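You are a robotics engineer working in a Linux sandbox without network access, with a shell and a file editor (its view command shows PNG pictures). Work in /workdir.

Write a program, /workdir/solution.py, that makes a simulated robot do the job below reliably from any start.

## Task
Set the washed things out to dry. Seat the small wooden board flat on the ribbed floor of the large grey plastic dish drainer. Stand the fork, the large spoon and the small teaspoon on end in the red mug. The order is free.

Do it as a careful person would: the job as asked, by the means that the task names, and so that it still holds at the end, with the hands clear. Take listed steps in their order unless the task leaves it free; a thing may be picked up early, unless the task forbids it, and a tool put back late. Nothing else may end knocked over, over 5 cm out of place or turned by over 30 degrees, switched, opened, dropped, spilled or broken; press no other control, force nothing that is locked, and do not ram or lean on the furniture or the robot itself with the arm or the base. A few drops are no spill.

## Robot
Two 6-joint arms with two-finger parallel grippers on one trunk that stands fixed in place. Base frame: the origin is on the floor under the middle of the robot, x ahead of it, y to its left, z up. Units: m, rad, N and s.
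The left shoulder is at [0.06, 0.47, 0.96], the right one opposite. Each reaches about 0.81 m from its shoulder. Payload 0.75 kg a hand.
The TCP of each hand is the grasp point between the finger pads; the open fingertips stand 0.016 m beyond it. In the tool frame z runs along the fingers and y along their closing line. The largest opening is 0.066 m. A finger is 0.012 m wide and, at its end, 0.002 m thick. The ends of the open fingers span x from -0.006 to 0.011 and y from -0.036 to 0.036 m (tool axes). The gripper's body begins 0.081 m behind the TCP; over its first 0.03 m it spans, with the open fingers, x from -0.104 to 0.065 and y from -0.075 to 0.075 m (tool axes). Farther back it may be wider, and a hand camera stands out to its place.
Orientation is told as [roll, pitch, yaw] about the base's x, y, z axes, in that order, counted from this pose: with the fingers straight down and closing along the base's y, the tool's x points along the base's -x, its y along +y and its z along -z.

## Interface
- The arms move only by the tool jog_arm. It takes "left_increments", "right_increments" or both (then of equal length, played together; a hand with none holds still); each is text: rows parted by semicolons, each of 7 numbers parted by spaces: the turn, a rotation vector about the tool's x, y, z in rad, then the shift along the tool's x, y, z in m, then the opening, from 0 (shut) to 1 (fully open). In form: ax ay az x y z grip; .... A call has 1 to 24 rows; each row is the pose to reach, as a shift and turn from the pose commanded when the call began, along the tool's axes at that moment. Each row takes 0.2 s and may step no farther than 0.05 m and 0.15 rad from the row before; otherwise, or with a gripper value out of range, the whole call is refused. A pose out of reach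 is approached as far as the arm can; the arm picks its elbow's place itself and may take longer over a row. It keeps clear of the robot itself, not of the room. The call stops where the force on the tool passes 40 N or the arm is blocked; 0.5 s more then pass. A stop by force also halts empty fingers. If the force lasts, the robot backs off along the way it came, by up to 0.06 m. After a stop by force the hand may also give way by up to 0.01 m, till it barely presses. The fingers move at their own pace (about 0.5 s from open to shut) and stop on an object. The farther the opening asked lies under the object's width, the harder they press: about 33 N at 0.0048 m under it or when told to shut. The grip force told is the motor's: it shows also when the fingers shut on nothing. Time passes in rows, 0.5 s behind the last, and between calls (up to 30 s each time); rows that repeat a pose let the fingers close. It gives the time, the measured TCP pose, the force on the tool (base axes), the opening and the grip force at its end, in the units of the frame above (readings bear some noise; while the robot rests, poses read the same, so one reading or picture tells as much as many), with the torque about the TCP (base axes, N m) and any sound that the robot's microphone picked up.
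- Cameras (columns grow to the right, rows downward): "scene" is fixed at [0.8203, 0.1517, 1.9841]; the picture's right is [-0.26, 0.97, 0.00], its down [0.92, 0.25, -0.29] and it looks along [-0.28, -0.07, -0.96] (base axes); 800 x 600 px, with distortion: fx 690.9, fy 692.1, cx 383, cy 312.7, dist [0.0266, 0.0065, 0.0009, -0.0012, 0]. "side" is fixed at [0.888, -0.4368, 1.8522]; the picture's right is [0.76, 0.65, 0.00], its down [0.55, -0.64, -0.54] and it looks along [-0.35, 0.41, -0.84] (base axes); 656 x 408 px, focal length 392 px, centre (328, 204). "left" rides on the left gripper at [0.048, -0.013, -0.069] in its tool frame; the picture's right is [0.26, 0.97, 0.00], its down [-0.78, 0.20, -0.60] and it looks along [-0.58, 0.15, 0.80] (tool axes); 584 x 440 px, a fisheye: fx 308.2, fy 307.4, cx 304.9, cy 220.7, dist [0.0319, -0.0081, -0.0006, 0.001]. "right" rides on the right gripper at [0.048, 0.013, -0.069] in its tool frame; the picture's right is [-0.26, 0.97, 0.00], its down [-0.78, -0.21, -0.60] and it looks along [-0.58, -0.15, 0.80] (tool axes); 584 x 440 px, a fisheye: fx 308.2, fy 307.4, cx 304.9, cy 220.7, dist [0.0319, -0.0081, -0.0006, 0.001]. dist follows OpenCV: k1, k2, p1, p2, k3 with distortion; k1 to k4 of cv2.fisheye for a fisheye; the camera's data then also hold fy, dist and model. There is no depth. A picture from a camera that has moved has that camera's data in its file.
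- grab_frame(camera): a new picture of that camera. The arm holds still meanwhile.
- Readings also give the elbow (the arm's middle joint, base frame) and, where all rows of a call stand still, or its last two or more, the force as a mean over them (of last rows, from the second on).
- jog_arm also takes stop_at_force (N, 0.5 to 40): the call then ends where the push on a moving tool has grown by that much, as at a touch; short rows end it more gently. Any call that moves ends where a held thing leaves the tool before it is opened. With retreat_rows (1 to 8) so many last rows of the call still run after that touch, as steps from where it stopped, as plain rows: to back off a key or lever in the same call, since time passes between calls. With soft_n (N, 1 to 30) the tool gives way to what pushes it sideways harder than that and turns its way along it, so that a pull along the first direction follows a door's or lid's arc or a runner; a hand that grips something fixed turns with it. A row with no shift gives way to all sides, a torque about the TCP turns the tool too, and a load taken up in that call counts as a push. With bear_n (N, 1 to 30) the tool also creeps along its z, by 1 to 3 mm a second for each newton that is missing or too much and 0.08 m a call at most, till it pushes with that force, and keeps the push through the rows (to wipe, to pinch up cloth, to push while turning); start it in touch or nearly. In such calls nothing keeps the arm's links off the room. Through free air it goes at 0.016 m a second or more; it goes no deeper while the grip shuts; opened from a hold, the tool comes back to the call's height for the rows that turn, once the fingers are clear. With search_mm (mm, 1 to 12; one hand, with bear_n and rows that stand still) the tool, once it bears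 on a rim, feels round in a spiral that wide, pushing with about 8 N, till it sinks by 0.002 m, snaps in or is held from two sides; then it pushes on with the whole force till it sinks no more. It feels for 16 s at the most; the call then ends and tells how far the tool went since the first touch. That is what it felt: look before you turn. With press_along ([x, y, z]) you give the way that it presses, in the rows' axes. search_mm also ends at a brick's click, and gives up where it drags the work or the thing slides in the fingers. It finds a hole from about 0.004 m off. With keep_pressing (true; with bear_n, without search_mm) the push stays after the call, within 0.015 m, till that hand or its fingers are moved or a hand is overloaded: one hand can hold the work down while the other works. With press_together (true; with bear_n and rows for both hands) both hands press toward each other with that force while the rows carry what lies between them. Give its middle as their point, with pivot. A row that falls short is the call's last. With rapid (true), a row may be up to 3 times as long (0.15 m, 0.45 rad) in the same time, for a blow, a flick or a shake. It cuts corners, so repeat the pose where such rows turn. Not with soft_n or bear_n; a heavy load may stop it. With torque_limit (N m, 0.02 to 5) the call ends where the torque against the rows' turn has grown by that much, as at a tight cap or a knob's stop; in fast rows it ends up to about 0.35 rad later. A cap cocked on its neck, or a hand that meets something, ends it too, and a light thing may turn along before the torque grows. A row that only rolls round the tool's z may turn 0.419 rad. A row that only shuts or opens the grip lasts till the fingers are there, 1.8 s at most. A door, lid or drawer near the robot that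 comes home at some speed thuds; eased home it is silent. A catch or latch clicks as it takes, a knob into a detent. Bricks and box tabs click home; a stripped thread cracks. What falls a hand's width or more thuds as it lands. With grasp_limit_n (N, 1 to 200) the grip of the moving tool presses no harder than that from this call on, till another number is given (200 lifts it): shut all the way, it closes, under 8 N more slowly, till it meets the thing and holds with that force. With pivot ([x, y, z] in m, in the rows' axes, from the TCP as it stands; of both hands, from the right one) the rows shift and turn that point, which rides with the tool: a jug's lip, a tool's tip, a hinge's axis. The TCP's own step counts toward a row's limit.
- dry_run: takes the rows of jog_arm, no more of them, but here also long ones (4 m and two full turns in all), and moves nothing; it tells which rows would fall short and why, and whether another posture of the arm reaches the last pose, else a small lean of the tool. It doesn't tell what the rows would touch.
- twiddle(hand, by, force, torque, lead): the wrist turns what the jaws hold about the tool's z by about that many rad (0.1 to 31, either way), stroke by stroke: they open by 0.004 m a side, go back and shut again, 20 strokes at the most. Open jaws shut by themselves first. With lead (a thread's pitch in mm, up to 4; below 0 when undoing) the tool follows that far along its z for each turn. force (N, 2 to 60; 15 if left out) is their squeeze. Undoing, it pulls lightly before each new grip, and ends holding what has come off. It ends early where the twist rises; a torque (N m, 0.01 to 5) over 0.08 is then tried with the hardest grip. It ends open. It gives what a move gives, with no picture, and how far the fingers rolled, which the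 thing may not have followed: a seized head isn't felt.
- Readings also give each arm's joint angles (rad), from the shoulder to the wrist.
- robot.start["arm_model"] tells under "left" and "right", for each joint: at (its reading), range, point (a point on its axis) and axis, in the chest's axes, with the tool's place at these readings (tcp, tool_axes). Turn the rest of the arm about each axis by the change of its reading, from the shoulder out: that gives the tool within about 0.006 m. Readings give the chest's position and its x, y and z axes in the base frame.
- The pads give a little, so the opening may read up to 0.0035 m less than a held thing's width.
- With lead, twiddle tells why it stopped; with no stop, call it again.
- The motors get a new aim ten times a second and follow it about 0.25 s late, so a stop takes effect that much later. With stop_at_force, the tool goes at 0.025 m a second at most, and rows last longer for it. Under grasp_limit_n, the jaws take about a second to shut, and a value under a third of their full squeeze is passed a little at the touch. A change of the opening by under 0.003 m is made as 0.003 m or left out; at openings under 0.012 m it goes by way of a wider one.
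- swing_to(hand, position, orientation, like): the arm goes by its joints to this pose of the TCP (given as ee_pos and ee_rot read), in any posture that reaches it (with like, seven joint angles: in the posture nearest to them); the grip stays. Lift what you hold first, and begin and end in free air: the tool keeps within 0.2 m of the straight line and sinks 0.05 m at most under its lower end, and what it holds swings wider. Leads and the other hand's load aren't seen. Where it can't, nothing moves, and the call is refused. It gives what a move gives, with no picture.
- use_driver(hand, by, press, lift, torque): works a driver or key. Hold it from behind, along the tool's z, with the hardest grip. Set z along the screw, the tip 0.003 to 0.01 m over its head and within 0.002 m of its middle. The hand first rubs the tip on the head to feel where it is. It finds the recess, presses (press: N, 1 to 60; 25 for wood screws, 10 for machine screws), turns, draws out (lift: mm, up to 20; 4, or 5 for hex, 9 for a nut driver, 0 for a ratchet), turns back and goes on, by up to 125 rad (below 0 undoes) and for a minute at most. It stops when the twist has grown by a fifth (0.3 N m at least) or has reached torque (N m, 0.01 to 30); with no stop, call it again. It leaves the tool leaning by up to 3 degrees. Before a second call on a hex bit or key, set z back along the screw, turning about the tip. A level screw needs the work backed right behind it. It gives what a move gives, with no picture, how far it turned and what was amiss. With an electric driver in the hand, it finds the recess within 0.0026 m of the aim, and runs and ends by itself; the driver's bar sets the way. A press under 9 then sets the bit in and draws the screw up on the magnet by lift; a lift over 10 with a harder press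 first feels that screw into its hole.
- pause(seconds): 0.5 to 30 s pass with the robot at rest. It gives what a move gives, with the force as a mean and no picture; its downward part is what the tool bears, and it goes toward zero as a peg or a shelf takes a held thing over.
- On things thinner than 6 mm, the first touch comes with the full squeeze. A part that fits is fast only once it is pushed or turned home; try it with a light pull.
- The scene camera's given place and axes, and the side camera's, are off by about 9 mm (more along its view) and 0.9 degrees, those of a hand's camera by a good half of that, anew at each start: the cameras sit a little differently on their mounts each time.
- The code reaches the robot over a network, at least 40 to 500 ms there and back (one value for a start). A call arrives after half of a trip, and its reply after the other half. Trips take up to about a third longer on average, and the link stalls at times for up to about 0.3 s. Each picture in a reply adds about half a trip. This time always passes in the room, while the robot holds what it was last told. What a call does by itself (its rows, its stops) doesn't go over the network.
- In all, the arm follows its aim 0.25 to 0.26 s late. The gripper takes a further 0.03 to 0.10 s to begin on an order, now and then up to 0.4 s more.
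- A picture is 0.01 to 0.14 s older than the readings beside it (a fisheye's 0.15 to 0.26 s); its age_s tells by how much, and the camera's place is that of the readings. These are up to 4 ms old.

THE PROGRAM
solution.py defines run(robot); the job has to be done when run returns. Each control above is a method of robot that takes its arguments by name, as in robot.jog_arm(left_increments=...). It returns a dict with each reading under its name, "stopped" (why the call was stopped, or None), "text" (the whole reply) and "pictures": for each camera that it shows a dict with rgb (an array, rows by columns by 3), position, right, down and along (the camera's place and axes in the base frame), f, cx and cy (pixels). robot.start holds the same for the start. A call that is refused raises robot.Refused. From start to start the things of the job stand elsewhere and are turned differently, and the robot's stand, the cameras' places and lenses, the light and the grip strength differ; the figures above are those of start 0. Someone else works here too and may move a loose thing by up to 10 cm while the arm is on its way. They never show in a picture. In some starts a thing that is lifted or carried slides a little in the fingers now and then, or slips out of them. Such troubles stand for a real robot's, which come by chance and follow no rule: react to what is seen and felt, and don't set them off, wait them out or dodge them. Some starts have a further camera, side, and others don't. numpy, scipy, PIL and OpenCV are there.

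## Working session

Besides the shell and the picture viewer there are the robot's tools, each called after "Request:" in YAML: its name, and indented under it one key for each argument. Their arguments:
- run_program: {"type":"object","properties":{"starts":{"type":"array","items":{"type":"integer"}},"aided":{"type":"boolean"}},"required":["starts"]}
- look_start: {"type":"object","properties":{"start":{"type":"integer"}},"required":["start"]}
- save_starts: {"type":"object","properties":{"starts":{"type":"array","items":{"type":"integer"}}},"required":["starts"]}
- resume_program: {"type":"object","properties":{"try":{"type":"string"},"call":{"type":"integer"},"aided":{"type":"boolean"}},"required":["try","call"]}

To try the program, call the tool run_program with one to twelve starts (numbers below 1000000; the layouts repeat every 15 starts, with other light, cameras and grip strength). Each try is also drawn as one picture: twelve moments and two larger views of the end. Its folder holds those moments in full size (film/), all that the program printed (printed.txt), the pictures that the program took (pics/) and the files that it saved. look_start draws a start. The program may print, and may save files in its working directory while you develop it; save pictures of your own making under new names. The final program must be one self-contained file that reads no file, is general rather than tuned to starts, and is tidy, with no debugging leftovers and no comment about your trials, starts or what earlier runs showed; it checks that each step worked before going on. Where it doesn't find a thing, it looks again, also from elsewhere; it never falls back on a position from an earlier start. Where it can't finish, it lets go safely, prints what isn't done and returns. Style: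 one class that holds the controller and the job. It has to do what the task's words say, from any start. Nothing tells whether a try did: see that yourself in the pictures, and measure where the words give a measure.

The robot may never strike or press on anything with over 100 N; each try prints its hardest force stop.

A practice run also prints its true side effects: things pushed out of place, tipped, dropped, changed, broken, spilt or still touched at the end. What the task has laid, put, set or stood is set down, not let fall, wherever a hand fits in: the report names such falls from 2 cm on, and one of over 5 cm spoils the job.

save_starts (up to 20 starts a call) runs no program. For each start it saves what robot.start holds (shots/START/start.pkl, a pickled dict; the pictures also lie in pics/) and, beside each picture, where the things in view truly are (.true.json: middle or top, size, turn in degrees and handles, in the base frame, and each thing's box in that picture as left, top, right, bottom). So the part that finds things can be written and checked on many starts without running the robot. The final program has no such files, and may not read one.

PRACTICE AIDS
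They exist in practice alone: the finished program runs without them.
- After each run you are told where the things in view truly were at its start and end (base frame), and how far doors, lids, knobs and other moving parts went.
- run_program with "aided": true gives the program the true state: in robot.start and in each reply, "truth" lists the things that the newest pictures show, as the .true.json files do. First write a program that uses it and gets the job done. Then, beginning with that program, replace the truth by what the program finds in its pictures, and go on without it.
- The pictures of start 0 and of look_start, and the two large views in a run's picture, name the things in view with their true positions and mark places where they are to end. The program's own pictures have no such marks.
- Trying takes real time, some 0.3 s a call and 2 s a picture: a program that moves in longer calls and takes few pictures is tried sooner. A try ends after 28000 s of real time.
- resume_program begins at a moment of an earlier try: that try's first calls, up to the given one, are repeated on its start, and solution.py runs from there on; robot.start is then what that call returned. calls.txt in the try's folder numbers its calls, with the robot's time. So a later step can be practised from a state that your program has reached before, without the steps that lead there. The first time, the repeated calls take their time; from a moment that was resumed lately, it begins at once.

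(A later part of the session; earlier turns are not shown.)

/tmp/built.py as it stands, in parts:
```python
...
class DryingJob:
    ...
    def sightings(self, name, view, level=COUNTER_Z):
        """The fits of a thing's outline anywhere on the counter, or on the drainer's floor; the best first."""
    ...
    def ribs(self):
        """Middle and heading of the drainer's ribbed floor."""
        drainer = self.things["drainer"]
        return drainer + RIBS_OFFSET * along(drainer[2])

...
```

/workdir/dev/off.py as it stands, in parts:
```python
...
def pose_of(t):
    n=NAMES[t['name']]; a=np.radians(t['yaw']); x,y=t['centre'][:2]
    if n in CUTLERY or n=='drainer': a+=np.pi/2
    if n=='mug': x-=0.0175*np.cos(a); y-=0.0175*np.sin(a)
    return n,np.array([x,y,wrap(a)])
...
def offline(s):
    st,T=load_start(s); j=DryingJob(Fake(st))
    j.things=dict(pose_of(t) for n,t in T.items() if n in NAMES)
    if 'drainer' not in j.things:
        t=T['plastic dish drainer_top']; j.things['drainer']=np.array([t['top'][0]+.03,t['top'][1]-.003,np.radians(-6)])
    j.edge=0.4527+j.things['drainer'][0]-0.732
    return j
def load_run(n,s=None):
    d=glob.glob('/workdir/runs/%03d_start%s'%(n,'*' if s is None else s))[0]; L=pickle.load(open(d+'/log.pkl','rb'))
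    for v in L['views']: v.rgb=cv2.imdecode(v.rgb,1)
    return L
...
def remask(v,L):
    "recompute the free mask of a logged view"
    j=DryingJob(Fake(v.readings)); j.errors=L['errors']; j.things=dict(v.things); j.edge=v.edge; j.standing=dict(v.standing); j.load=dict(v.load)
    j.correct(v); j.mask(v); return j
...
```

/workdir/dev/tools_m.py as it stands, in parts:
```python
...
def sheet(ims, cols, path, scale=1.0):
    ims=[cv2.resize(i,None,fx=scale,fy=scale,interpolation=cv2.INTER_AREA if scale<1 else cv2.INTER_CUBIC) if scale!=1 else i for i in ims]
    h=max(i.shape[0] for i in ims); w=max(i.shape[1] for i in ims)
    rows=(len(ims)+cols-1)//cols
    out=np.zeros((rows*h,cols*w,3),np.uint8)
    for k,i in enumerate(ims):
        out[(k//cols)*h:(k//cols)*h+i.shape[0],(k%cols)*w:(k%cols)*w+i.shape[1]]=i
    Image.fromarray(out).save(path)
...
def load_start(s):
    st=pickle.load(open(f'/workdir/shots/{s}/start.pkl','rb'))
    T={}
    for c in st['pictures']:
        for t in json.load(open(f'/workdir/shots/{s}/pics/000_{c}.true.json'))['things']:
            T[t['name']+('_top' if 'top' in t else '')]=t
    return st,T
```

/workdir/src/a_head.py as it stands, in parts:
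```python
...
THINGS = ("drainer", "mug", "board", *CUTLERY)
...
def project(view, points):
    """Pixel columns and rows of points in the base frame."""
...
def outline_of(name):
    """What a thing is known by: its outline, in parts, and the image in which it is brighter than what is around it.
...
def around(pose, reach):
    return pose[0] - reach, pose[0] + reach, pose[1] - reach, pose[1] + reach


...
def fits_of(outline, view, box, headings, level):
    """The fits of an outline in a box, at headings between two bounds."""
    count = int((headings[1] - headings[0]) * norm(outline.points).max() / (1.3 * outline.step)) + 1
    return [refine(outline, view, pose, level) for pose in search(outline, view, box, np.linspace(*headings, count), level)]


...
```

```bash
cd /workdir && cat src/f_job.py; cat dev/logged.py dev/aided.py dev/off.py dev/scenes.py nn.sh tools_m.py t_.py
```

```text
    # ---- Steps --------------------------------------------------------------------------------------------

    def confirm(self, camera, name, plan):
        """Looks at a thing just before it is touched, and moves the plan along to where it is seen."""
        pose = self.find(name, self.look(camera), plan.pose)
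        if pose is None:
            raise Setback(f"the {name} isn't where it was")
        self.things[name] = pose
        if norm(pose[:2] - plan.pose[:2]) > 0.012 or abs(wrap(pose[2] - plan.pose[2])) > 0.12:
            raise Setback(f"the {name} has moved")
        plan.position, plan.axes = carried(plan.position, plan.axes, plan.pose, pose)
        plan.pose = pose

    def shut_on(self, hand, name, plan, points):
        self.grip(hand, 0.0)
        if not 0.003 < self.width(hand) < 0.02:
            raise Setback(f"the fingers missed the {name}")
        self.load[hand], self.holding = points, Record(name=name, hand=hand, plan=plan, tries=0)
        del self.things[name]

    def check_hold(self):
        if self.width(self.holding.hand) < 0.003:
            raise Setback(f"the {self.holding.name} slipped out")

    def let_go(self, hand, opening):
        self.load[hand] = self.holding = None
        self.grip(hand, opening)

    def back_out(self, hand):
        way_out, self.way_out[hand] = self.way_out[hand], None
        for position, axes in way_out or ():
            self.line(hand, position, axes, step=0.01)

    def take(self, name, grasp):
        """Picks a piece of cutlery up from the counter."""
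        self.travel("right", grasp.hover)
        self.confirm("right", name, grasp)
        self.way_out["right"] = [(grasp.position + hovering(grasp.axes), grasp.axes)]
        self.settle("right", grasp.position + 0.01 * UP, grasp.axes, GRASP_OPENING, step=0.012)
        self.confirm("right", name, grasp)
        self.line("right", grasp.position - 0.004 * UP, grasp.axes, step=0.004)
        self.shut_on("right", name, grasp, rod_points(grasp.rods))
        self.back_out("right")
        self.check_hold()

    def put_down(self, place):
        """Lays the held piece of cutlery on the counter."""
        self.travel("right", place.hover)
        self.way_out["right"] = [(place.position + hovering(place.axes), place.axes)]
        self.settle("right", place.position + 0.008 * UP, place.axes, step=0.012)
        self.line("right", place.position, place.axes, step=0.004)
        self.let_go("right", GRASP_OPENING)
        self.back_out("right")

    def draw(self, name, press):
        """Presses the shut fingers on a thing and slides it over the counter."""
        hand = press.hand
        self.travel(hand, press.hover)
        self.confirm(hand, name, press)
        self.way_out[hand] = [(press.position + hovering(press.axes), press.axes)]
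        self.settle(hand, press.position + 0.012 * UP, press.axes, 0.5, step=0.012)
        self.confirm(hand, name, press)
        self.settle(hand, press.position + 0.003 * UP, press.axes, 0.0, step=0.003)
        axes, goal = forward(hand, self.command[hand])[1], self.pose(hand)[0] + press.shift
        self.command[hand] = None
        for waiting in (8, 0, 0):
            rest = (goal - self.pose(hand)[0]) * [1, 1, 0]
            if norm(rest) > 0.003:
                shares = np.r_[np.zeros(waiting), np.linspace(0, 1, min(int(norm(rest) / 0.005), 13) + 2)[1:], 1]
                self.jog(hand, [[0, 0, 0, *(share * rest @ axes), 0] for share in shares],
                         bear_n=8, press_along=(-UP @ axes).tolist())
        self.things[name] = press.pose + press.shift
        self.way_out[hand] = [(self.pose(hand)[0] + 0.02 * UP, None), (press.position + press.shift + hovering(press.axes), press.axes)]
        self.back_out(hand)

    def watch_mug(self):
        for camera in ("left", "scene"):
            pose = self.find("mug", self.look(camera), self.things["mug"])
            if pose is not None:
                self.move_mug(pose)
                return pose
        raise Setback("the mug can't be seen")

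    def move_mug(self, pose):
        for name in self.standing:
            self.standing[name] = self.standing[name] + np.r_[pose[:2] - self.things["mug"][:2], 0]
        self.things["mug"] = pose

    def lower(self, position, axes, heading):
        """Lowers the held piece to the mug's floor by steps, and dodges what it comes down on."""
        for dodge in (0.0, -0.007, 0.007, -0.013):
            goal = position + dodge * along(heading)
            height = self.pose("right")[0][2] - goal[2]
            if dodge:
                height += 0.008
                self.line("right", self.pose("right")[0] + 0.008 * UP, axes, step=0.004)
                self.line("right", goal + height * UP, axes, step=0.004)
            for aim in np.linspace(height, 0, int(height / 0.016) + 2)[1:]:
                self.line("right", goal + aim * UP, axes, step=0.006)
                height = self.pose("right")[0][2] - goal[2]
                if height > aim + 0.006:
                    break
            self.probe(self.holding.name, "lowered")
            if height < 0.015:
                return
        if height > 0.06:
            raise Setback(f"the {self.holding.name} doesn't go into the mug")

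    def stand(self):
        """Stands the held piece of cutlery in the mug."""
        name, grasp = self.holding.name, self.holding.plan
        for _ in range(3):
            insertion = self.insertion(grasp)
            if insertion is None:
                raise Setback(f"there is no way into the mug with the {name}")
            self.note("  insertion", np.array(insertion.kind))
            self.travel("right", insertion.hover)
            self.settle("right", insertion.above, insertion.axes)
            if norm(self.watch_mug()[:2] - insertion.mug[:2]) < 0.008:
                break
        else:
            raise Setback("the mug doesn't keep still")
        self.check_hold()
        shift, axes = np.r_[self.things["mug"][:2] - insertion.mug[:2], 0], insertion.axes
        self.probe(name, "hover")
        self.way_out["right"] = [(insertion.above + shift, axes)]
        self.lower(insertion.position + shift, axes, insertion.heading)
        self.way_out["right"] = [(self.pose("right")[0] + leaving(axes), axes)]
        self.standing[name] = insertion.resting + shift
        self.let_go("right", RELEASE_OPENING)
        self.back_out("right")
        self.probe(name, "left")

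    def pinch(self, pinch):
        """Takes the board by its faces where it juts out."""
        self.grip("left", PINCH_OPENING)
        self.travel("left", pinch.back)
        self.settle("left", pinch.position - 0.045 * pinch.axes[:, 2], pinch.axes)
        self.confirm("scene", "board", pinch)
        self.way_out["left"] = [(pinch.position - 0.05 * pinch.axes[:, 2], pinch.axes)]
        self.settle("left", pinch.position + 0.001 * UP, pinch.axes, step=0.008)
        self.confirm("scene", "board", pinch)
        self.shut_on("left", "board", pinch, (footprint("board", pinch.pose)[::4] - pinch.position) @ pinch.axes)
        self.way_out["left"] = [(pinch.position + way, pinch.axes) for way in (0.035 * UP, BOARD_LIFT)]
        self.back_out("left")
        self.check_hold()

    def lay(self):
        """Lays the held board on the drainer's ribs."""
        laying = self.laying(self.holding.plan)
        if laying is None:
            raise Setback("there is no way into the drainer")
        self.note("  laying", np.array(laying.kind))
        entry, near, down, low, back, out = laying.poses
        self.travel("left", laying.entry)
        self.probe("board", "entry")
        self.way_out["left"] = [entry]
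        self.settle("left", *near, step=0.012)
        self.line("left", *down, step=0.004)
        self.probe("board", "down")
        self.way_out["left"] = [out]
        self.let_go("left", RELEASE_OPENING)
        self.line("left", *low, 1.0, step=0.006)
        self.probe("board", "low")
        self.line("left", *back, step=0.003)
        self.back_out("left")
        self.probe("board", "out")

    def give_back(self):
        """Returns the held thing to where it was taken."""
        plan = self.holding.plan
        if self.holding.hand == "right":
            return self.put_down(plan)
        self.travel("left", nearest("left", plan.position + BOARD_LIFT, plan.axes, plan.back))
        for height in (0.035, 0.0):
            self.settle("left", plan.position + height * UP, plan.axes, step=0.01)
        self.way_out["left"] = [(plan.position - 0.05 * plan.axes[:, 2], plan.axes)]
        self.let_go("left", PINCH_OPENING)
        self.back_out("left")

    # ---- The job ------------------------------------------------------------------------------------------

    def advance_board(self):
        """Does the next step with the board; tells whether there was one to do."""
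        pose = self.things["board"]
        pinch = self.plan_board(pose) if pose[0] < self.edge + 0.07 else None
        if pinch is None or pinch.cost > 1.0 and pose[0] > self.edge + BOARD_INSET + 0.008 and self.tries["board"] < 4:
            press = self.plan_drawing()
            if press:
                self.draw("board", press)
                return True
        if pinch:
            self.pinch(pinch)
        return pinch is not None

    def advance_cutlery(self, name):
        """Does the next step with a piece of cutlery; tells whether there was one to do."""
        grasp = self.plan_cutlery(name, self.things[name])
        cost = grasp.total if grasp else np.inf
        if cost > 2.2 and self.shifts[name] < 3 or grasp is None:
            turning = self.plan_turning(name)
            if turning and turning.cost < cost - 0.4:
                self.shifts[name] += 1
                self.take(name, turning.grasp)
                self.put_down(turning)
                return True
            sliding = self.plan_sliding(name) if cost > 3.2 else None
            if sliding and sliding.cost < cost - 0.4:
                self.shifts[name] += 1
                self.draw(name, sliding)
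                return True
        if grasp:
            avoid = np.linspace(grasp.hover, grasp.insertion.hover, 5)
            self.travel("left", self.viewpoint("left", np.r_[self.things["mug"][:2], MUG_RIM], 0.32, 0.5, avoid=avoid))
            self.take(name, grasp)
        return grasp is not None

    def advance(self):
        """Does the next step of the job; tells whether there was one to do."""
        waiting = ["board"] if {"board", "drainer"} <= self.things.keys() else []
        if "mug" in self.things:
            waiting += sorted(self.things.keys() & CUTLERY.keys(), key=lambda name: norm((self.things[name] - self.things["mug"])[:2]))
        for name in sorted(waiting, key=lambda name: self.tries[name] // 5):
            self.tries[name] += 1
            if self.tries[name] <= 10 and (self.advance_board() if name == "board" else self.advance_cutlery(name)):
                return True
        return False

    def deliver(self):
        self.holding.tries += 1
        if self.holding.tries > 3:
            self.give_back()
        elif self.holding.name == "board":
            self.lay()
        else:
            self.stand()

    def recover(self):
        """Gets the hands out of tight places, and notes whether a held thing is gone."""
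        if self.holding and self.width(self.holding.hand) < 0.003:
            self.load[self.holding.hand] = self.holding = None
        for hand in HANDS:
            if self.load[hand] is None and self.opening[hand] < RELEASE_OPENING:
                self.grip(hand, RELEASE_OPENING)
            self.back_out(hand)

    def withdraw(self):
        for hand in HANDS:
            self.park(hand)
            if self.opening[hand] < 1:
                self.grip(hand, 1.0)

    def run(self):
        self.withdraw()
        self.calibrate()
        for _ in range(36):
            try:
                self.recover()
                if self.holding:
                    self.deliver()
                    continue
                self.withdraw()
                self.survey()
                if not self.advance():
                    break
            except Setback as setback:
                self.note("Trying anew:", setback)
        self.withdraw()


def run(robot):
    DryingJob(robot).run()


import pickle, time
NAMES={'teaspoon':'teaspoon','dessert spoon':'large spoon','fork':'fork','mug':'mug','small board':'board','plastic dish drainer':'drainer'}
np.set_printoptions(precision=3,suppress=True,linewidth=220,legacy='1.25')
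def pose_of(t):
    n=NAMES[t['name']]; a=np.radians(t['yaw']); x,y=t['centre'][:2]
    if n in CUTLERY or n=='drainer': a+=np.pi/2
    if n=='mug': x-=0.0175*np.cos(a); y-=0.0175*np.sin(a)
    return n,np.array([x,y,wrap(a)])
class Dev(DryingJob):
    def __init__(s,robot):
        super().__init__(robot); s.log=[('start',{},robot.start,'')]; s.notes=[]; s.truth={}; s.tag=''; s.views=[]; s.eat(robot.start)
    def eat(s,o):
        for t in o.get('truth',[]):
            if t['name'] in NAMES and 'centre' in t: s.truth[NAMES[t['name']]]=t
            if t['name']=='plastic dish drainer' and 'top' in t:
                a=np.radians(t['yaw']+90); s.truth['drainer']=dict(t,centre=np.array(t['top'])+0.03*along(a))
    def note(s,*a): s.notes.append('%d %.0fs '%(len(s.log)-1,s.readings['t'])+' '.join(str(x) for x in a))
    def call(s,control,**k):
        o=super().call(control,**k); s.eat(o); s.log.append((control,k,{a:b for a,b in o.items() if a not in('pictures','text')},s.tag))
        if o['stopped']: s.note('STOP',o['stopped'][:110])
        return o
    def look(s,c):
        v=super().look(c); v.n=len(s.log)-1; v.tag=s.tag; v.truth=dict(s.truth); v.things=dict(s.things); v.standing=dict(s.standing); v.edge=s.edge
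        v.tool={h:s.pose(h) for h in HANDS}; v.widths={h:s.width(h) for h in HANDS}; v.readings={a:b for a,b in s.readings.items() if a not in('pictures','text','truth')}; v.load=dict(s.load)
        s.views.append(v); return v
    def probe(s,name,what):
        if not s.truth: return
        s.tag=name+' '+what
        for c in PICS.get(what,('scene',)): s.look(c)
        t=s.truth[name]; h='left' if name=='board' else 'right'; ex=''
        if s.load[h] is not None:
            p,A=s.pose(h); g=s.holding.plan
            if name=='board': c=p+A@((np.r_[g.pose[:2],.904]-g.position)@g.axes); ex='dev %s'%((np.array(t['centre'])-c)@A*1000).round()
            else:
                w=placed(p,A,g.rods[0]); d=w[1]-w[0]; ex='dev %s low %.3f tilt %.0f'%(((np.array(t['centre'])-w.mean(0))@A*1000).round(),w[0,2],np.degrees(np.arcsin(d[2]/norm(d))))
        s.note('  ',name,what,t['centre'],t.get('tilt'),t.get('foot_top_z',[0])[0],ex,s.readings[h+'_contact_force'][2])
def traced(name):
    f=getattr(Dev,name)
    def g(s,*a,**k):
        s.tag=name+' '+' '.join(x for x in a if isinstance(x,str)); s.note(s.tag,*[tuple(round(float(y),3) for y in x.kind) for x in a if hasattr(x,'kind')])
        try: return f(s,*a,**k)
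        finally: pass
    setattr(Dev,name,g)
PICS={}
def run(robot):
    for n in ('take','put_down','draw','stand','pinch','lay','survey','calibrate','give_back'): traced(n)
    j=Dev(robot); t=time.process_time()
    try: j.run()
    finally:
        j.note('END cpu %.0f'%(time.process_time()-t),j.errors[1,:]*57.3,j.errors[3]*57.3)
        open('notes.txt','w').write('\n'.join(j.notes)+'\n')
        for v in j.views: v.rgb=cv2.imencode('.png',v.rgb)[1]; v.free=None
        pickle.dump(dict(log=[(a,b,{k:v for k,v in c.items() if k!='pictures'},d) for a,b,c,d in j.log],views=j.views,errors=j.errors),open('log.pkl','wb'))
def _find(s,name,view,near=None):
    t=s.truth[name]
    if t['centre'][2]>0.915 and name not in('mug','drainer'): return None
    p=pose_of(t)[1]
    if near is not None and name=='board': p[2]=near[2]+wrap(2*(p[2]-near[2]))/2
    return p
def _survey(s):
    v=s.look('scene'); s.things={}
    for n in NAMES.values():
        p=s.find(n,v)
        if p is not None: s.things[n]=p; s.standing.pop(n,None)
    s.edge=0.4527+0.05*round((s.things['drainer'][0]-0.732)/0.05)
    if len(s.standing) and s.tag.startswith('survey'):
        s.note('   standing',[(n,s.truth[n]['tilt'],s.truth[n]['foot_top_z'][0]) for n in s.standing])
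Dev.find=_find; Dev.survey=_survey
PICS={'hover':('right','scene'),'left':('left','right','scene'),'entry':('scene','left'),'out':('left','scene')}
from tools_m import *
import glob,time
SRC=''.join(open(f).read() for f in sorted(glob.glob('/workdir/src/[a-z]_*.py')))
exec(compile(SRC,'/tmp/built.py','exec')); open('/tmp/built.py','w').write(SRC)
np.set_printoptions(precision=3,suppress=True,linewidth=220,legacy='1.25')
NAMES={'teaspoon':'teaspoon','dessert spoon':'large spoon','fork':'fork','mug':'mug','small board':'board','plastic dish drainer':'drainer'}
def pose_of(t):
    n=NAMES[t['name']]; a=np.radians(t['yaw']); x,y=t['centre'][:2]
    if n in CUTLERY or n=='drainer': a+=np.pi/2
    if n=='mug': x-=0.0175*np.cos(a); y-=0.0175*np.sin(a)
    return n,np.array([x,y,wrap(a)])
class Fake:
    Refused=RuntimeError
    def __init__(s,st): s.start=st; s.pic=st
    def grab_frame(s,camera): return s.pic
def offline(s):
    st,T=load_start(s); j=DryingJob(Fake(st))
    j.things=dict(pose_of(t) for n,t in T.items() if n in NAMES)
    if 'drainer' not in j.things:
        t=T['plastic dish drainer_top']; j.things['drainer']=np.array([t['top'][0]+.03,t['top'][1]-.003,np.radians(-6)])
    j.edge=0.4527+j.things['drainer'][0]-0.732
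    return j
def load_run(n,s=None):
    d=glob.glob('/workdir/runs/%03d_start%s'%(n,'*' if s is None else s))[0]; L=pickle.load(open(d+'/log.pkl','rb'))
    for v in L['views']: v.rgb=cv2.imdecode(v.rgb,1)
    return L
def at(L,k):
    "a job object as it stood after call k"
    while 'left_ee_pos' not in L['log'][k][2] or L['log'][k][0]=='grab_frame': k-=1
    j=DryingJob(Fake(L['log'][k][2])); j.errors=L['errors']
    v=[v for v in L['views'] if v.n<=k+1][-1]; j.things=dict(v.things); j.edge=v.edge; j.standing=dict(v.standing)
    return j
def remask(v,L):
    "recompute the free mask of a logged view"
    j=DryingJob(Fake(v.readings)); j.errors=L['errors']; j.things=dict(v.things); j.edge=v.edge; j.standing=dict(v.standing); j.load=dict(v.load)
    j.correct(v); j.mask(v); return j
def true_view(j,v,T):
    "refit the scene camera so that things are seen where the truth says"
    j.things=dict(T); j.edge=0.4527+0.05*round((T['drainer'][0]-.732)/.05) if 'drainer' in T else j.edge
    for it in range(2):
        P=[];Q=[]
        for n in ('drainer','mug','board',*CUTLERY):
            if n not in T: continue
            S=[x for x in fits_of(outline_of(n),v if n in EXTENT else j.unhidden(v,n,.9),around(T[n],.03),(T[n][2]-.1*(n!='mug'),T[n][2]+.1*(n!='mug')),.9) if x.share>.6 and x.average+x.least>.9]
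            if not S: continue
            b=max(S,key=lambda x:x.support); z=.991 if n in EXTENT else .905
            o=np.array([[0,0,0.]]*2) if n=='mug' else np.array([[-.06,0,0],[.06,0,0]])
            P+=list(placed(np.r_[T[n][:2],z],about(2,T[n][2]),o)); Q+=list(project(v,placed(np.r_[b.pose[:2],z],about(2,b.pose[2]),o)))
        P=np.array(P);Q=np.array(Q,float)
        def res(e):
            w=Record(**vars(v)); w.position=v.told[0]+e[:3]; w.axes=turn(e[3:])@v.told[1]
            x,y,z=((P-w.position)@w.axes).T; a,b=x/z,y/z; k=v.dist; sq=a*a+b*b; sc=1+k[0]*sq+k[1]*sq*sq
            px=np.c_[a*sc+2*k[2]*a*b+k[3]*(sq+2*a*a),b*sc+2*k[3]*a*b+k[2]*(sq+2*b*b)]*v.focal+v.centre
            return np.r_[(px-Q).ravel()/.6,e/np.array([.009]*3+[.012]*3)]
        r=least_squares(res,np.zeros(6),loss='soft_l1'); e=r.x
        v.position=v.told[0]+e[:3]; v.axes=turn(e[3:])@v.told[1]
    return e,np.sqrt(np.mean(r.fun[:-6]**2))*.6
import tools_m
from off import *
def scenes(shots=range(15),runs=[(18,0),(21,16),(21,17),(21,18),(21,20),(21,29)],every=2):
    for s in shots:
        j=offline(s); T=dict(j.things); v=j.look('scene'); true_view(j,v,T); yield 's%d'%s,j,v,T
    for r,s in runs:
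        L=load_run(r,s); V=[v for v in L['views'] if v.tag.startswith('survey')]
        for v in V[::-1][::every]:
            j=remask(v,L); T=dict(pose_of(t) for n,t in v.truth.items() if n in EXTENT or t['centre'][2]<.915); yield 'r%d_%d'%(s,v.n),j,v,T
#!/bin/bash
for d in /workdir/runs/$1*; do echo "== $(basename $d)"; grep -v "survey\|calibrate" $d/notes.txt | cut -c1-${2:-140} | awk '{k=$0; sub(/^[0-9]+ [0-9]+s /,"",k); if (c[k]++<2) print}' | head -${3:-45}; done
import pickle, json, numpy as np, cv2
from PIL import Image
def sheet(ims, cols, path, scale=1.0):
    ims=[cv2.resize(i,None,fx=scale,fy=scale,interpolation=cv2.INTER_AREA if scale<1 else cv2.INTER_CUBIC) if scale!=1 else i for i in ims]
    h=max(i.shape[0] for i in ims); w=max(i.shape[1] for i in ims)
    rows=(len(ims)+cols-1)//cols
    out=np.zeros((rows*h,cols*w,3),np.uint8)
    for k,i in enumerate(ims):
        out[(k//cols)*h:(k//cols)*h+i.shape[0],(k%cols)*w:(k%cols)*w+i.shape[1]]=i
    Image.fromarray(out).save(path)
import sys; sys.path.insert(0,'/workdir/dev')
def load_start(s):
    st=pickle.load(open(f'/workdir/shots/{s}/start.pkl','rb'))
    T={}
    for c in st['pictures']:
        for t in json.load(open(f'/workdir/shots/{s}/pics/000_{c}.true.json'))['things']:
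            T[t['name']+('_top' if 'top' in t else '')]=t
    return st,T
import tools_m,sys
from scenes import *
for r,s in [(18,0),(21,16),(21,17),(21,18),(21,20),(21,29)]:
    L=load_run(r,s); o=[]
    for v in L['views']:
        w=v.tag.split(' ',1)
        if w[0]=='stand' or (r==18 and w[0]=='take' and v.camera=='left'):
            j=remask(v,L); T=pose_of(v.truth['mug'])[1]; j.things['mug']=T+[.05,-.04,0]; t=time.time(); p=j.find_mug_wall(v)
            o.append('%d %s'%(v.n,None if p is None else (((p-T)[:2]*1000).round(),round(float(wrap(j.handle_heading(v,p)-T[2])),1))))
        if v.tag=='board out':
            j=remask(v,L); T=pose_of(v.truth['board'])[1]; j.things.pop('board',0)
            f=j.sightings('board',v,DRAINER_FLOOR)[:1] if v.camera=='scene' else [j.find('board',v,T,DRAINER_FLOOR)]
            o+=['%s %s a%.2f l%.2f v%.1f'%(v.camera,((x.pose-T)[:2]*1000).round(),x.average,x.least,x.share) for x in f if x]
        if w[0]=='draw':
            j=remask(v,L); T=pose_of(v.truth[w[1]])[1]; x=j.find(w[1],v,T); o.append('d%s'%(None if x is None else ((x.pose-T)[:2]*1000).round()))
    V=[v for v in L['views'] if v.tag.startswith('calib')]
    for v in V: j=remask(v,L)
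    j.matches=[(v,) for v in V[1:]]; v=[v for v in L['views'] if v.tag.startswith('surv')][0]; j2=remask(v,L); T=pose_of(v.truth['board'])[1]
    j2.edge=e=j.find_edge(V[0]); j2.things={}; b=j2.find('board',v,T).pose
    print(s,'; '.join(o),'edge-board err %.1f'%(1000*((e-b[0])-(0.4527+.05*(s==29)-T[0]))))
```

```bash
cd /workdir && cat > t_.py <<'E'
import tools_m,sys
from scenes import *
P=[]
for s in range(15):
    st,T=load_start(s); p=st['pictures']['scene']; P.append(np.r_[p['position'],p['f'],'side' in st['pictures']])
print(np.array(P))
for r,s in [(18,0),(21,16),(21,17),(21,18),(21,20),(21,29)]:
    L=load_run(r,s); o=[]; last=None
    for v in L['views']:
        if v.camera=='scene' and (v.tag.endswith('hover') or v.tag.startswith('survey')):
            j=remask(v,L); T=pose_of(v.truth['mug'])[1]; f=j.sightings('mug',v)[:1]
            o.append('%s%d %s'%(v.tag[0] if v.tag.startswith('surv') else 'H',v.n,None if not f else '%s v%.1f'%(((f[0].pose-T)[:2]*1000).round().astype(int),f[0].share)))
    print(s,'; '.join(o))
E
python t_.py
```

```text
[[  0.82    0.152   1.984 690.9     1.   ]
 [  0.171   0.749   1.803 556.7     1.   ]
 [  0.393   0.107   2.022 710.5     1.   ]
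 [  0.766  -0.332   2.023 479.      1.   ]
 [  0.802  -0.223   2.036 532.2     1.   ]
 [  0.915  -0.069   2.013 680.      1.   ]
 [  0.454   0.342   1.985 625.7     1.   ]
 [  0.718   0.321   2.004 674.8     1.   ]
 [  0.896   0.042   1.967 719.8     1.   ]
 [  0.746  -0.209   2.047 558.1     1.   ]
 [  0.794  -0.115   2.042 737.1     1.   ]
 [  0.848   0.062   2.046 643.8     1.   ]
 [  0.258   0.668   1.908 746.8     1.   ]
 [  0.214   0.053   2.005 739.5     1.   ]
 [  0.888   0.028   2.021 684.4     1.   ]]
0 s37 [-2  3] v1.0; s52 [-2  3] v1.0; s65 [-2  3] v1.0; s93 [-2  3] v1.0; s104 [-2  3] v1.0; H119 [-2  3] v0.9; s132 [-2  3] v1.0; s149 [-2  3] v1.0; H163 [-2  3] v1.0; s176 [-2  3] v1.0; H192 [-1  3] v1.0; s207 [-2  3] v1.0
16 s36 [3 4] v1.0; s54 [3 4] v1.0; s79 [3 4] v1.0; H96 [3 4] v0.8; s113 [3 4] v1.0; s127 [3 4] v1.0; s131 [3 4] v1.0; s147 [3 4] v1.0; H160 [3 4] v0.8; s177 [3 4] v1.0; H191 [3 4] v1.0; s209 [2 4] v1.0
17 s37 [ -1 -10] v1.0; s55 [ -1 -10] v1.0; s83 [ -1 -10] v1.0; s94 [ -1 -10] v1.0; s105 [ -1 -10] v1.0; s120 [ -1 -10] v1.0; H135 None; s152 [ -1 -10] v1.0; H166 [-1 -9] v0.6; s183 [ -1 -10] v1.0
18 s37 [-4  2] v1.0; s52 [-4  2] v1.0; s81 [-4  2] v1.0; s92 [-4  2] v1.0; H108 [-4  2] v0.6; s125 [-4  2] v1.0; H138 [-4  1] v0.9; s155 [-4  2] v1.0
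20 s36 [-7  2] v1.0; s53 [-7  2] v1.0; s80 [-7  2] v1.0; H96 [-7  2] v1.0; s113 [-7  2] v1.0; H128 [-7  2] v1.0; s145 [-7  2] v1.0; s151 [-7  2] v1.0; H165 [-7  2] v1.0; s183 [-7  2] v1.0
29 s36 [  1 -10] v1.0; s51 [  1 -10] v1.0; s79 [  1 -10] v1.0; H93 [  1 -10] v1.0; s110 [  1 -10] v1.0; s123 [  1 -10] v1.0; s136 [  1 -10] v1.0; s150 [  1 -10] v1.0; H166 [  1 -10] v0.8; s183 [  1 -10] v1.0; H197 None; s215 [  1 -11] v1.0
```

```bash
cd /workdir && grep -h "hover\|entry" runs/018*/notes.txt runs/021*/notes.txt | cut -c1-170; cat > t_.py <<'E'
import tools_m,sys
from scenes import *
for s in range(15):
    j=offline(s); print(s,'edge %.3f'%j.edge,'; '.join('%s %s'%(n[:5],np.round(j.things[n]-[j.edge-.4527,0,0],2)) for n in THINGS if n in j.things))
L=load_run(21,16)
for v in L['views']:
    if v.tag=='board out' and v.camera=='scene':
        j=remask(v,L); T=pose_of(v.truth['board'])[1]; j.things.pop('board',0); print(T,j.ribs())
        im=v.rgb.copy(); im[v.free==0]//=2; px=project(v,np.r_[T[:2],.92]).astype(int); 
        sheet([im[max(px[1]-110,0):px[1]+110,max(px[0]-130,0):px[0]+130]],1,'pics/a.png',2.5)
        for f in fits_of(outline_of('board'),v,around(j.ribs(),.08),(-np.pi/2,np.pi/2),.92)[:3]: print(f)
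E
python t_.py
```

```text
80 141s    board entry [0.712, 0.323, 1.075] 46 [1.02, 1.13] dev [ 3.95  16.931  4.742] low 1.022 [-21.0, 6.2, -9.8]
119 204s    teaspoon hover [0.554, -0.202, 1.075] 81 [1.007, 1.142] dev [ 0.562 -2.569  0.046] low 1.009 [0.2, 0.7, 5.0]
163 282s    fork hover [0.554, -0.234, 1.106] 100 [1.008, 1.203] dev [ 0.235 -6.291  0.335] low 1.010 [4.2, 1.3, 4.4]
192 330s    large spoon hover [0.538, -0.197, 1.099] 102 [1.006, 1.192] dev [ 0.577 -3.535  0.562] low 1.008 [-0.8, -4.4, -7.6]
67 113s    board entry [0.682, 0.314, 1.07] 46 1.018 dev [-3.  2. -1.] -12.3
96 159s    large spoon hover [0.537, -0.189, 1.095] 85 1.003 dev [-10.   3.  -0.] low 1.010 tilt 83 5.2
160 270s    teaspoon hover [0.514, -0.196, 1.07] 83 1.002 dev [-7.  3. -4.] low 1.008 tilt 83 -2.3
191 315s    fork hover [0.505, -0.215, 1.1] 97 1.003 dev [-5. -0. -6.] low 1.008 tilt 83 -0.6
69 112s    board entry [0.684, 0.321, 1.067] 46 1.015 dev [ 2. -3.  4.] -2.2
135 215s    fork hover [0.521, -0.187, 1.094] 85 0.997 dev [-10.  -5.   8.] low 1.009 tilt 83 -6.1
166 260s    teaspoon hover [0.501, -0.202, 1.089] 83 1.021 dev [12. -8. -4.] low 1.009 tilt 83 0.9
67 103s    board entry [0.682, 0.311, 1.068] 46 1.022 dev [-2.  2. -1.] -8.3
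108 159s    teaspoon hover [0.499, -0.176, 1.076] 76 1.01 dev [ 1.  2. -2.] low 1.009 tilt 76 -3.4
138 202s    fork hover [0.484, -0.19, 1.106] 83 1.009 dev [-3.  2. -2.] low 1.011 tilt 83 -0.7
66 124s    board entry [0.698, 0.216, 1.055] 39 1.009 dev [2. 3. 4.] 6.3
96 173s    teaspoon hover [0.518, -0.313, 1.073] 83 1.006 dev [-5.  2.  6.] low 1.012 tilt 83 -3.9
128 230s    large spoon hover [0.509, -0.312, 1.112] 84 1.02 dev [12.  1.  4.] low 1.010 tilt 83 6.7
165 296s    fork hover [0.479, -0.309, 1.107] 97 1.009 dev [ 5. -1.  3.] low 1.007 tilt 83 -8.3
65 100s    board entry [0.738, 0.368, 1.06] 39 1.015 dev [ 4. -6. -3.] -8.7
93 138s    teaspoon hover [0.656, -0.181, 1.071] 83 1.003 dev [-6. -8.  4.] low 1.011 tilt 83 0.9
166 245s    large spoon hover [0.641, -0.185, 1.099] 82 1.007 dev [ 4. -5.  3.] low 1.006 tilt 83 2.7
197 285s    fork hover [0.617, -0.181, 1.114] 97 1.017 dev [ 8. -8. -3.] low 1.009 tilt 83 0.8
0 edge 0.453 drain [ 0.73  0.31 -0.1 ]; mug [ 0.54 -0.21 -1.9 ]; board [0.52 0.02 0.1 ]; teasp [ 0.51 -0.32  0.  ]; large [ 0.56 -0.1   0.21]; fork [ 0.52 -0.44 -3.11]
1 edge 0.453 drain [ 0.73  0.31 -0.1 ]; mug [ 0.52 -0.19 -2.91]; board [0.54 0.04 2.79]; teasp [ 0.56 -0.3   2.9 ]; large [ 0.52 -0.1   0.  ]; fork [ 0.54 -0.42 -0.49]
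2 edge 0.453 drain [ 0.73  0.31 -0.1 ]; mug [ 0.51 -0.21  0.  ]; board [ 0.52  0.04 -0.52]; teasp [ 0.61 -0.31 -2.79]; large [ 0.64 -0.1  -2.95]; fork [ 0.52 -0.45 -2.22]
3 edge 0.453 drain [ 0.73  0.31 -0.1 ]; mug [ 0.49 -0.18  0.09]; board [0.56 0.04 1.24]; teasp [ 0.62 -0.29 -0.07]; large [ 0.54 -0.09  0.14]; fork [ 0.57 -0.46 -0.82]
4 edge 0.453 drain [ 0.73  0.36 -0.1 ]; mug [ 0.59 -0.19  1.71]; board [0.56 0.09 1.78]; teasp [ 0.53 -0.29 -0.24]; large [ 0.56 -0.06 -2.9 ]; fork [ 0.54 -0.48 -2.91]
5 edge 0.453 drain [ 0.73  0.21 -0.1 ]; mug [ 0.5  -0.31 -0.49]; board [ 0.58 -0.07  3.07]; teasp [ 0.52 -0.46  2.62]; large [ 0.59 -0.18 -3.05]; fork [ 0.65 -0.43 -1.94]
6 edge 0.453 drain [ 0.73  0.31 -0.1 ]; mug [ 0.62 -0.21  2.86]; board [0.52 0.01 1.59]; teasp [ 0.6  -0.32 -0.1 ]; large [ 0.52 -0.1   0.  ]; fork [ 0.54 -0.44  2.43]
7 edge 0.453 drain [ 0.73  0.36 -0.1 ]; mug [ 0.57 -0.16  0.02]; board [0.54 0.06 1.73]; teasp [ 0.62 -0.27  2.88]; large [ 0.53 -0.06 -0.16]; fork [ 0.51 -0.5   2.44]
8 edge 0.453 drain [ 0.73  0.36 -0.1 ]; mug [ 0.59 -0.17 -0.12]; board [0.54 0.09 1.33]; teasp [ 0.53 -0.27  2.95]; large [ 0.52 -0.05  0.  ]; fork [ 0.51 -0.38  0.65]
9 edge 0.453 drain [ 0.73  0.36 -0.1 ]; mug [ 0.66 -0.17  2.55]; board [ 0.52  0.09 -0.1 ]; teasp [ 0.5  -0.25  0.79]; large [ 0.52 -0.05  0.  ]; fork [ 0.49 -0.46  1.26]
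10 edge 0.453 drain [ 0.73  0.31 -0.1 ]; mug [ 0.58 -0.18 -0.28]; board [0.53 0.03 2.43]; teasp [ 0.63 -0.33 -1.61]; large [ 0.52 -0.1   0.  ]; fork [ 0.51 -0.48 -2.51]
11 edge 0.453 drain [ 0.73  0.31 -0.1 ]; mug [ 0.52 -0.14  2.58]; board [ 0.53  0.04 -2.62]; teasp [ 0.5  -0.33 -0.82]; large [ 0.62 -0.16  1.55]; fork [ 0.53 -0.52  2.44]
12 edge 0.453 drain [ 0.73  0.36 -0.1 ]; mug [ 0.57 -0.16 -0.16]; board [ 0.58  0.08 -2.55]; teasp [ 0.51 -0.27  0.  ]; large [ 0.52 -0.05  0.  ]; fork [ 0.55 -0.44 -2.79]
13 edge 0.453 drain [ 0.73  0.31 -0.1 ]; mug [ 0.59 -0.23 -2.98]; board [0.52 0.02 2.64]; teasp [ 0.61 -0.36  2.32]; large [ 0.59 -0.11 -0.16]; fork [ 0.62 -0.49 -2.74]
14 edge 0.503 drain [ 0.73  0.36 -0.1 ]; mug [ 0.59 -0.19  1.22]; board [ 0.52  0.1  -0.07]; teasp [ 0.53 -0.33 -0.89]; large [ 0.53 -0.04  3.11]; fork [ 0.52 -0.47  0.44]
[0.733 0.316 3.124] [ 0.702  0.315 -0.105]
namespace(pose=array([0.731, 0.323, 0.001]), share=0.48055267, support=40.33717787893226, average=0.9404847744903763, least=0.9050671987823102)
```

View /workdir/pics/a.png

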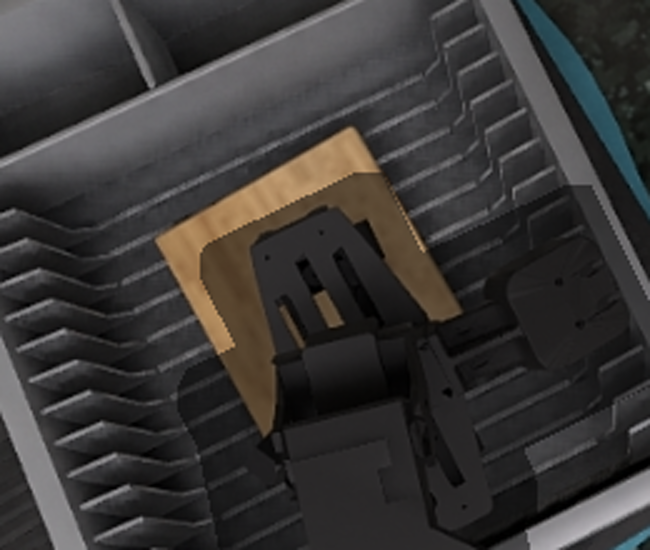

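```bash
cd /workdir && cat > t_.py <<'E'
import tools_m,sys
from scenes import *
ims=[]
for r,s in [(18,0),(21,16),(21,17),(21,18),(21,20),(21,29)]:
    L=load_run(r,s); o=[]; last=None
    for v in L['views']:
        if v.camera=='scene' and (v.tag.endswith('hover') or v.tag.endswith('lowered')):
            j=remask(v,L); T=pose_of(v.truth['mug'])[1]
            fs=fits_of(outline_of('mug'),v,around(T,.02),(0,0),.9); f=max(fs,key=lambda f:f.support) if fs else None
            g=[fits_of(outline_of('mug'),v,around(T+d,.012),(0,0),.9) for d in ([.04,0,0],[-.04,0,0],[0,.04,0],[0,-.04,0],[.08,0,0],[0,.08,0])]
            g=[x for y in g for x in y]; g=max(g,key=lambda f:f.support) if g else None
            o.append('%s%d %s | %s'%(v.tag.split()[-1][0],v.n,None if not f else '%s v%.2f a%.2f l%.2f s%.0f'%(((f.pose-T)[:2]*1000).round().astype(int),f.share,f.average,f.least,f.support),None if not g else 'a%.2f l%.2f s%.0f'%(g.average,g.least,g.support)))
            if v.tag.endswith('lowered'):
                im=v.rgb.copy(); im[v.free==0]//=2; px=project(v,np.r_[T[:2],1.0]).astype(int); ims.append(im[max(px[1]-70,0):px[1]+70,max(px[0]-70,0):px[0]+70])
    print(s,'\n   '.join(o))
sheet(ims,6,'pics/a.png',1.6)
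E
python t_.py
```

```text
0 h119 [-2  3] v0.87 a0.85 l0.83 s46 | None
   h163 [-2  3] v1.00 a0.77 l0.75 s46 | None
   h192 [-1  3] v0.97 a0.65 l0.61 s33 | None
16 h96 [3 4] v0.84 a0.77 l0.77 s38 | None
   l104 [3 4] v0.38 a0.82 l0.84 s20 | None
   h160 [3 4] v0.84 a0.76 l0.76 s38 | None
   l168 [3 4] v0.55 a0.75 l0.74 s25 | None
   h191 [3 4] v1.00 a0.69 l0.69 s38 | None
   l199 [2 4] v0.86 a0.74 l0.74 s38 | None
17 h135 [-1 -9] v0.47 a0.81 l0.83 s24 | None
   l143 [ 0 -9] v0.24 a0.76 l0.81 s11 | None
   h166 [-1 -9] v0.58 a0.81 l0.81 s29 | None
   l174 [ -1 -10] v0.62 a0.78 l0.76 s30 | None
18 h108 [-4  1] v0.64 a0.79 l0.79 s31 | None
   l116 [-3  2] v0.32 a0.61 l0.68 s10 | None
   h138 [-4  1] v0.86 a0.80 l0.80 s42 | None
   l146 [-4  1] v0.67 a0.73 l0.74 s29 | None
20 h96 [-7  2] v1.00 a0.65 l0.58 s34 | None
   l104 [-7  2] v0.58 a0.60 l0.60 s17 | None
   h128 [-7  2] v1.00 a0.63 l0.58 s33 | None
   l136 [-7  2] v0.67 a0.63 l0.60 s21 | None
   h165 [-7  2] v1.00 a0.59 l0.54 s29 | None
   l173 [-7  2] v0.92 a0.61 l0.59 s28 | None
29 h93 [  1 -10] v1.00 a0.66 l0.62 s35 | None
   l101 [  1 -10] v0.55 a0.70 l0.69 s22 | None
   h166 [  1 -10] v0.80 a0.62 l0.58 s25 | None
   l174 [  1 -10] v0.53 a0.64 l0.65 s18 | None
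   h197 [  1 -10] v0.46 a0.54 l0.52 s11 | None
   l205 [  1 -11] v0.46 a0.59 l0.58 s14 | None
```

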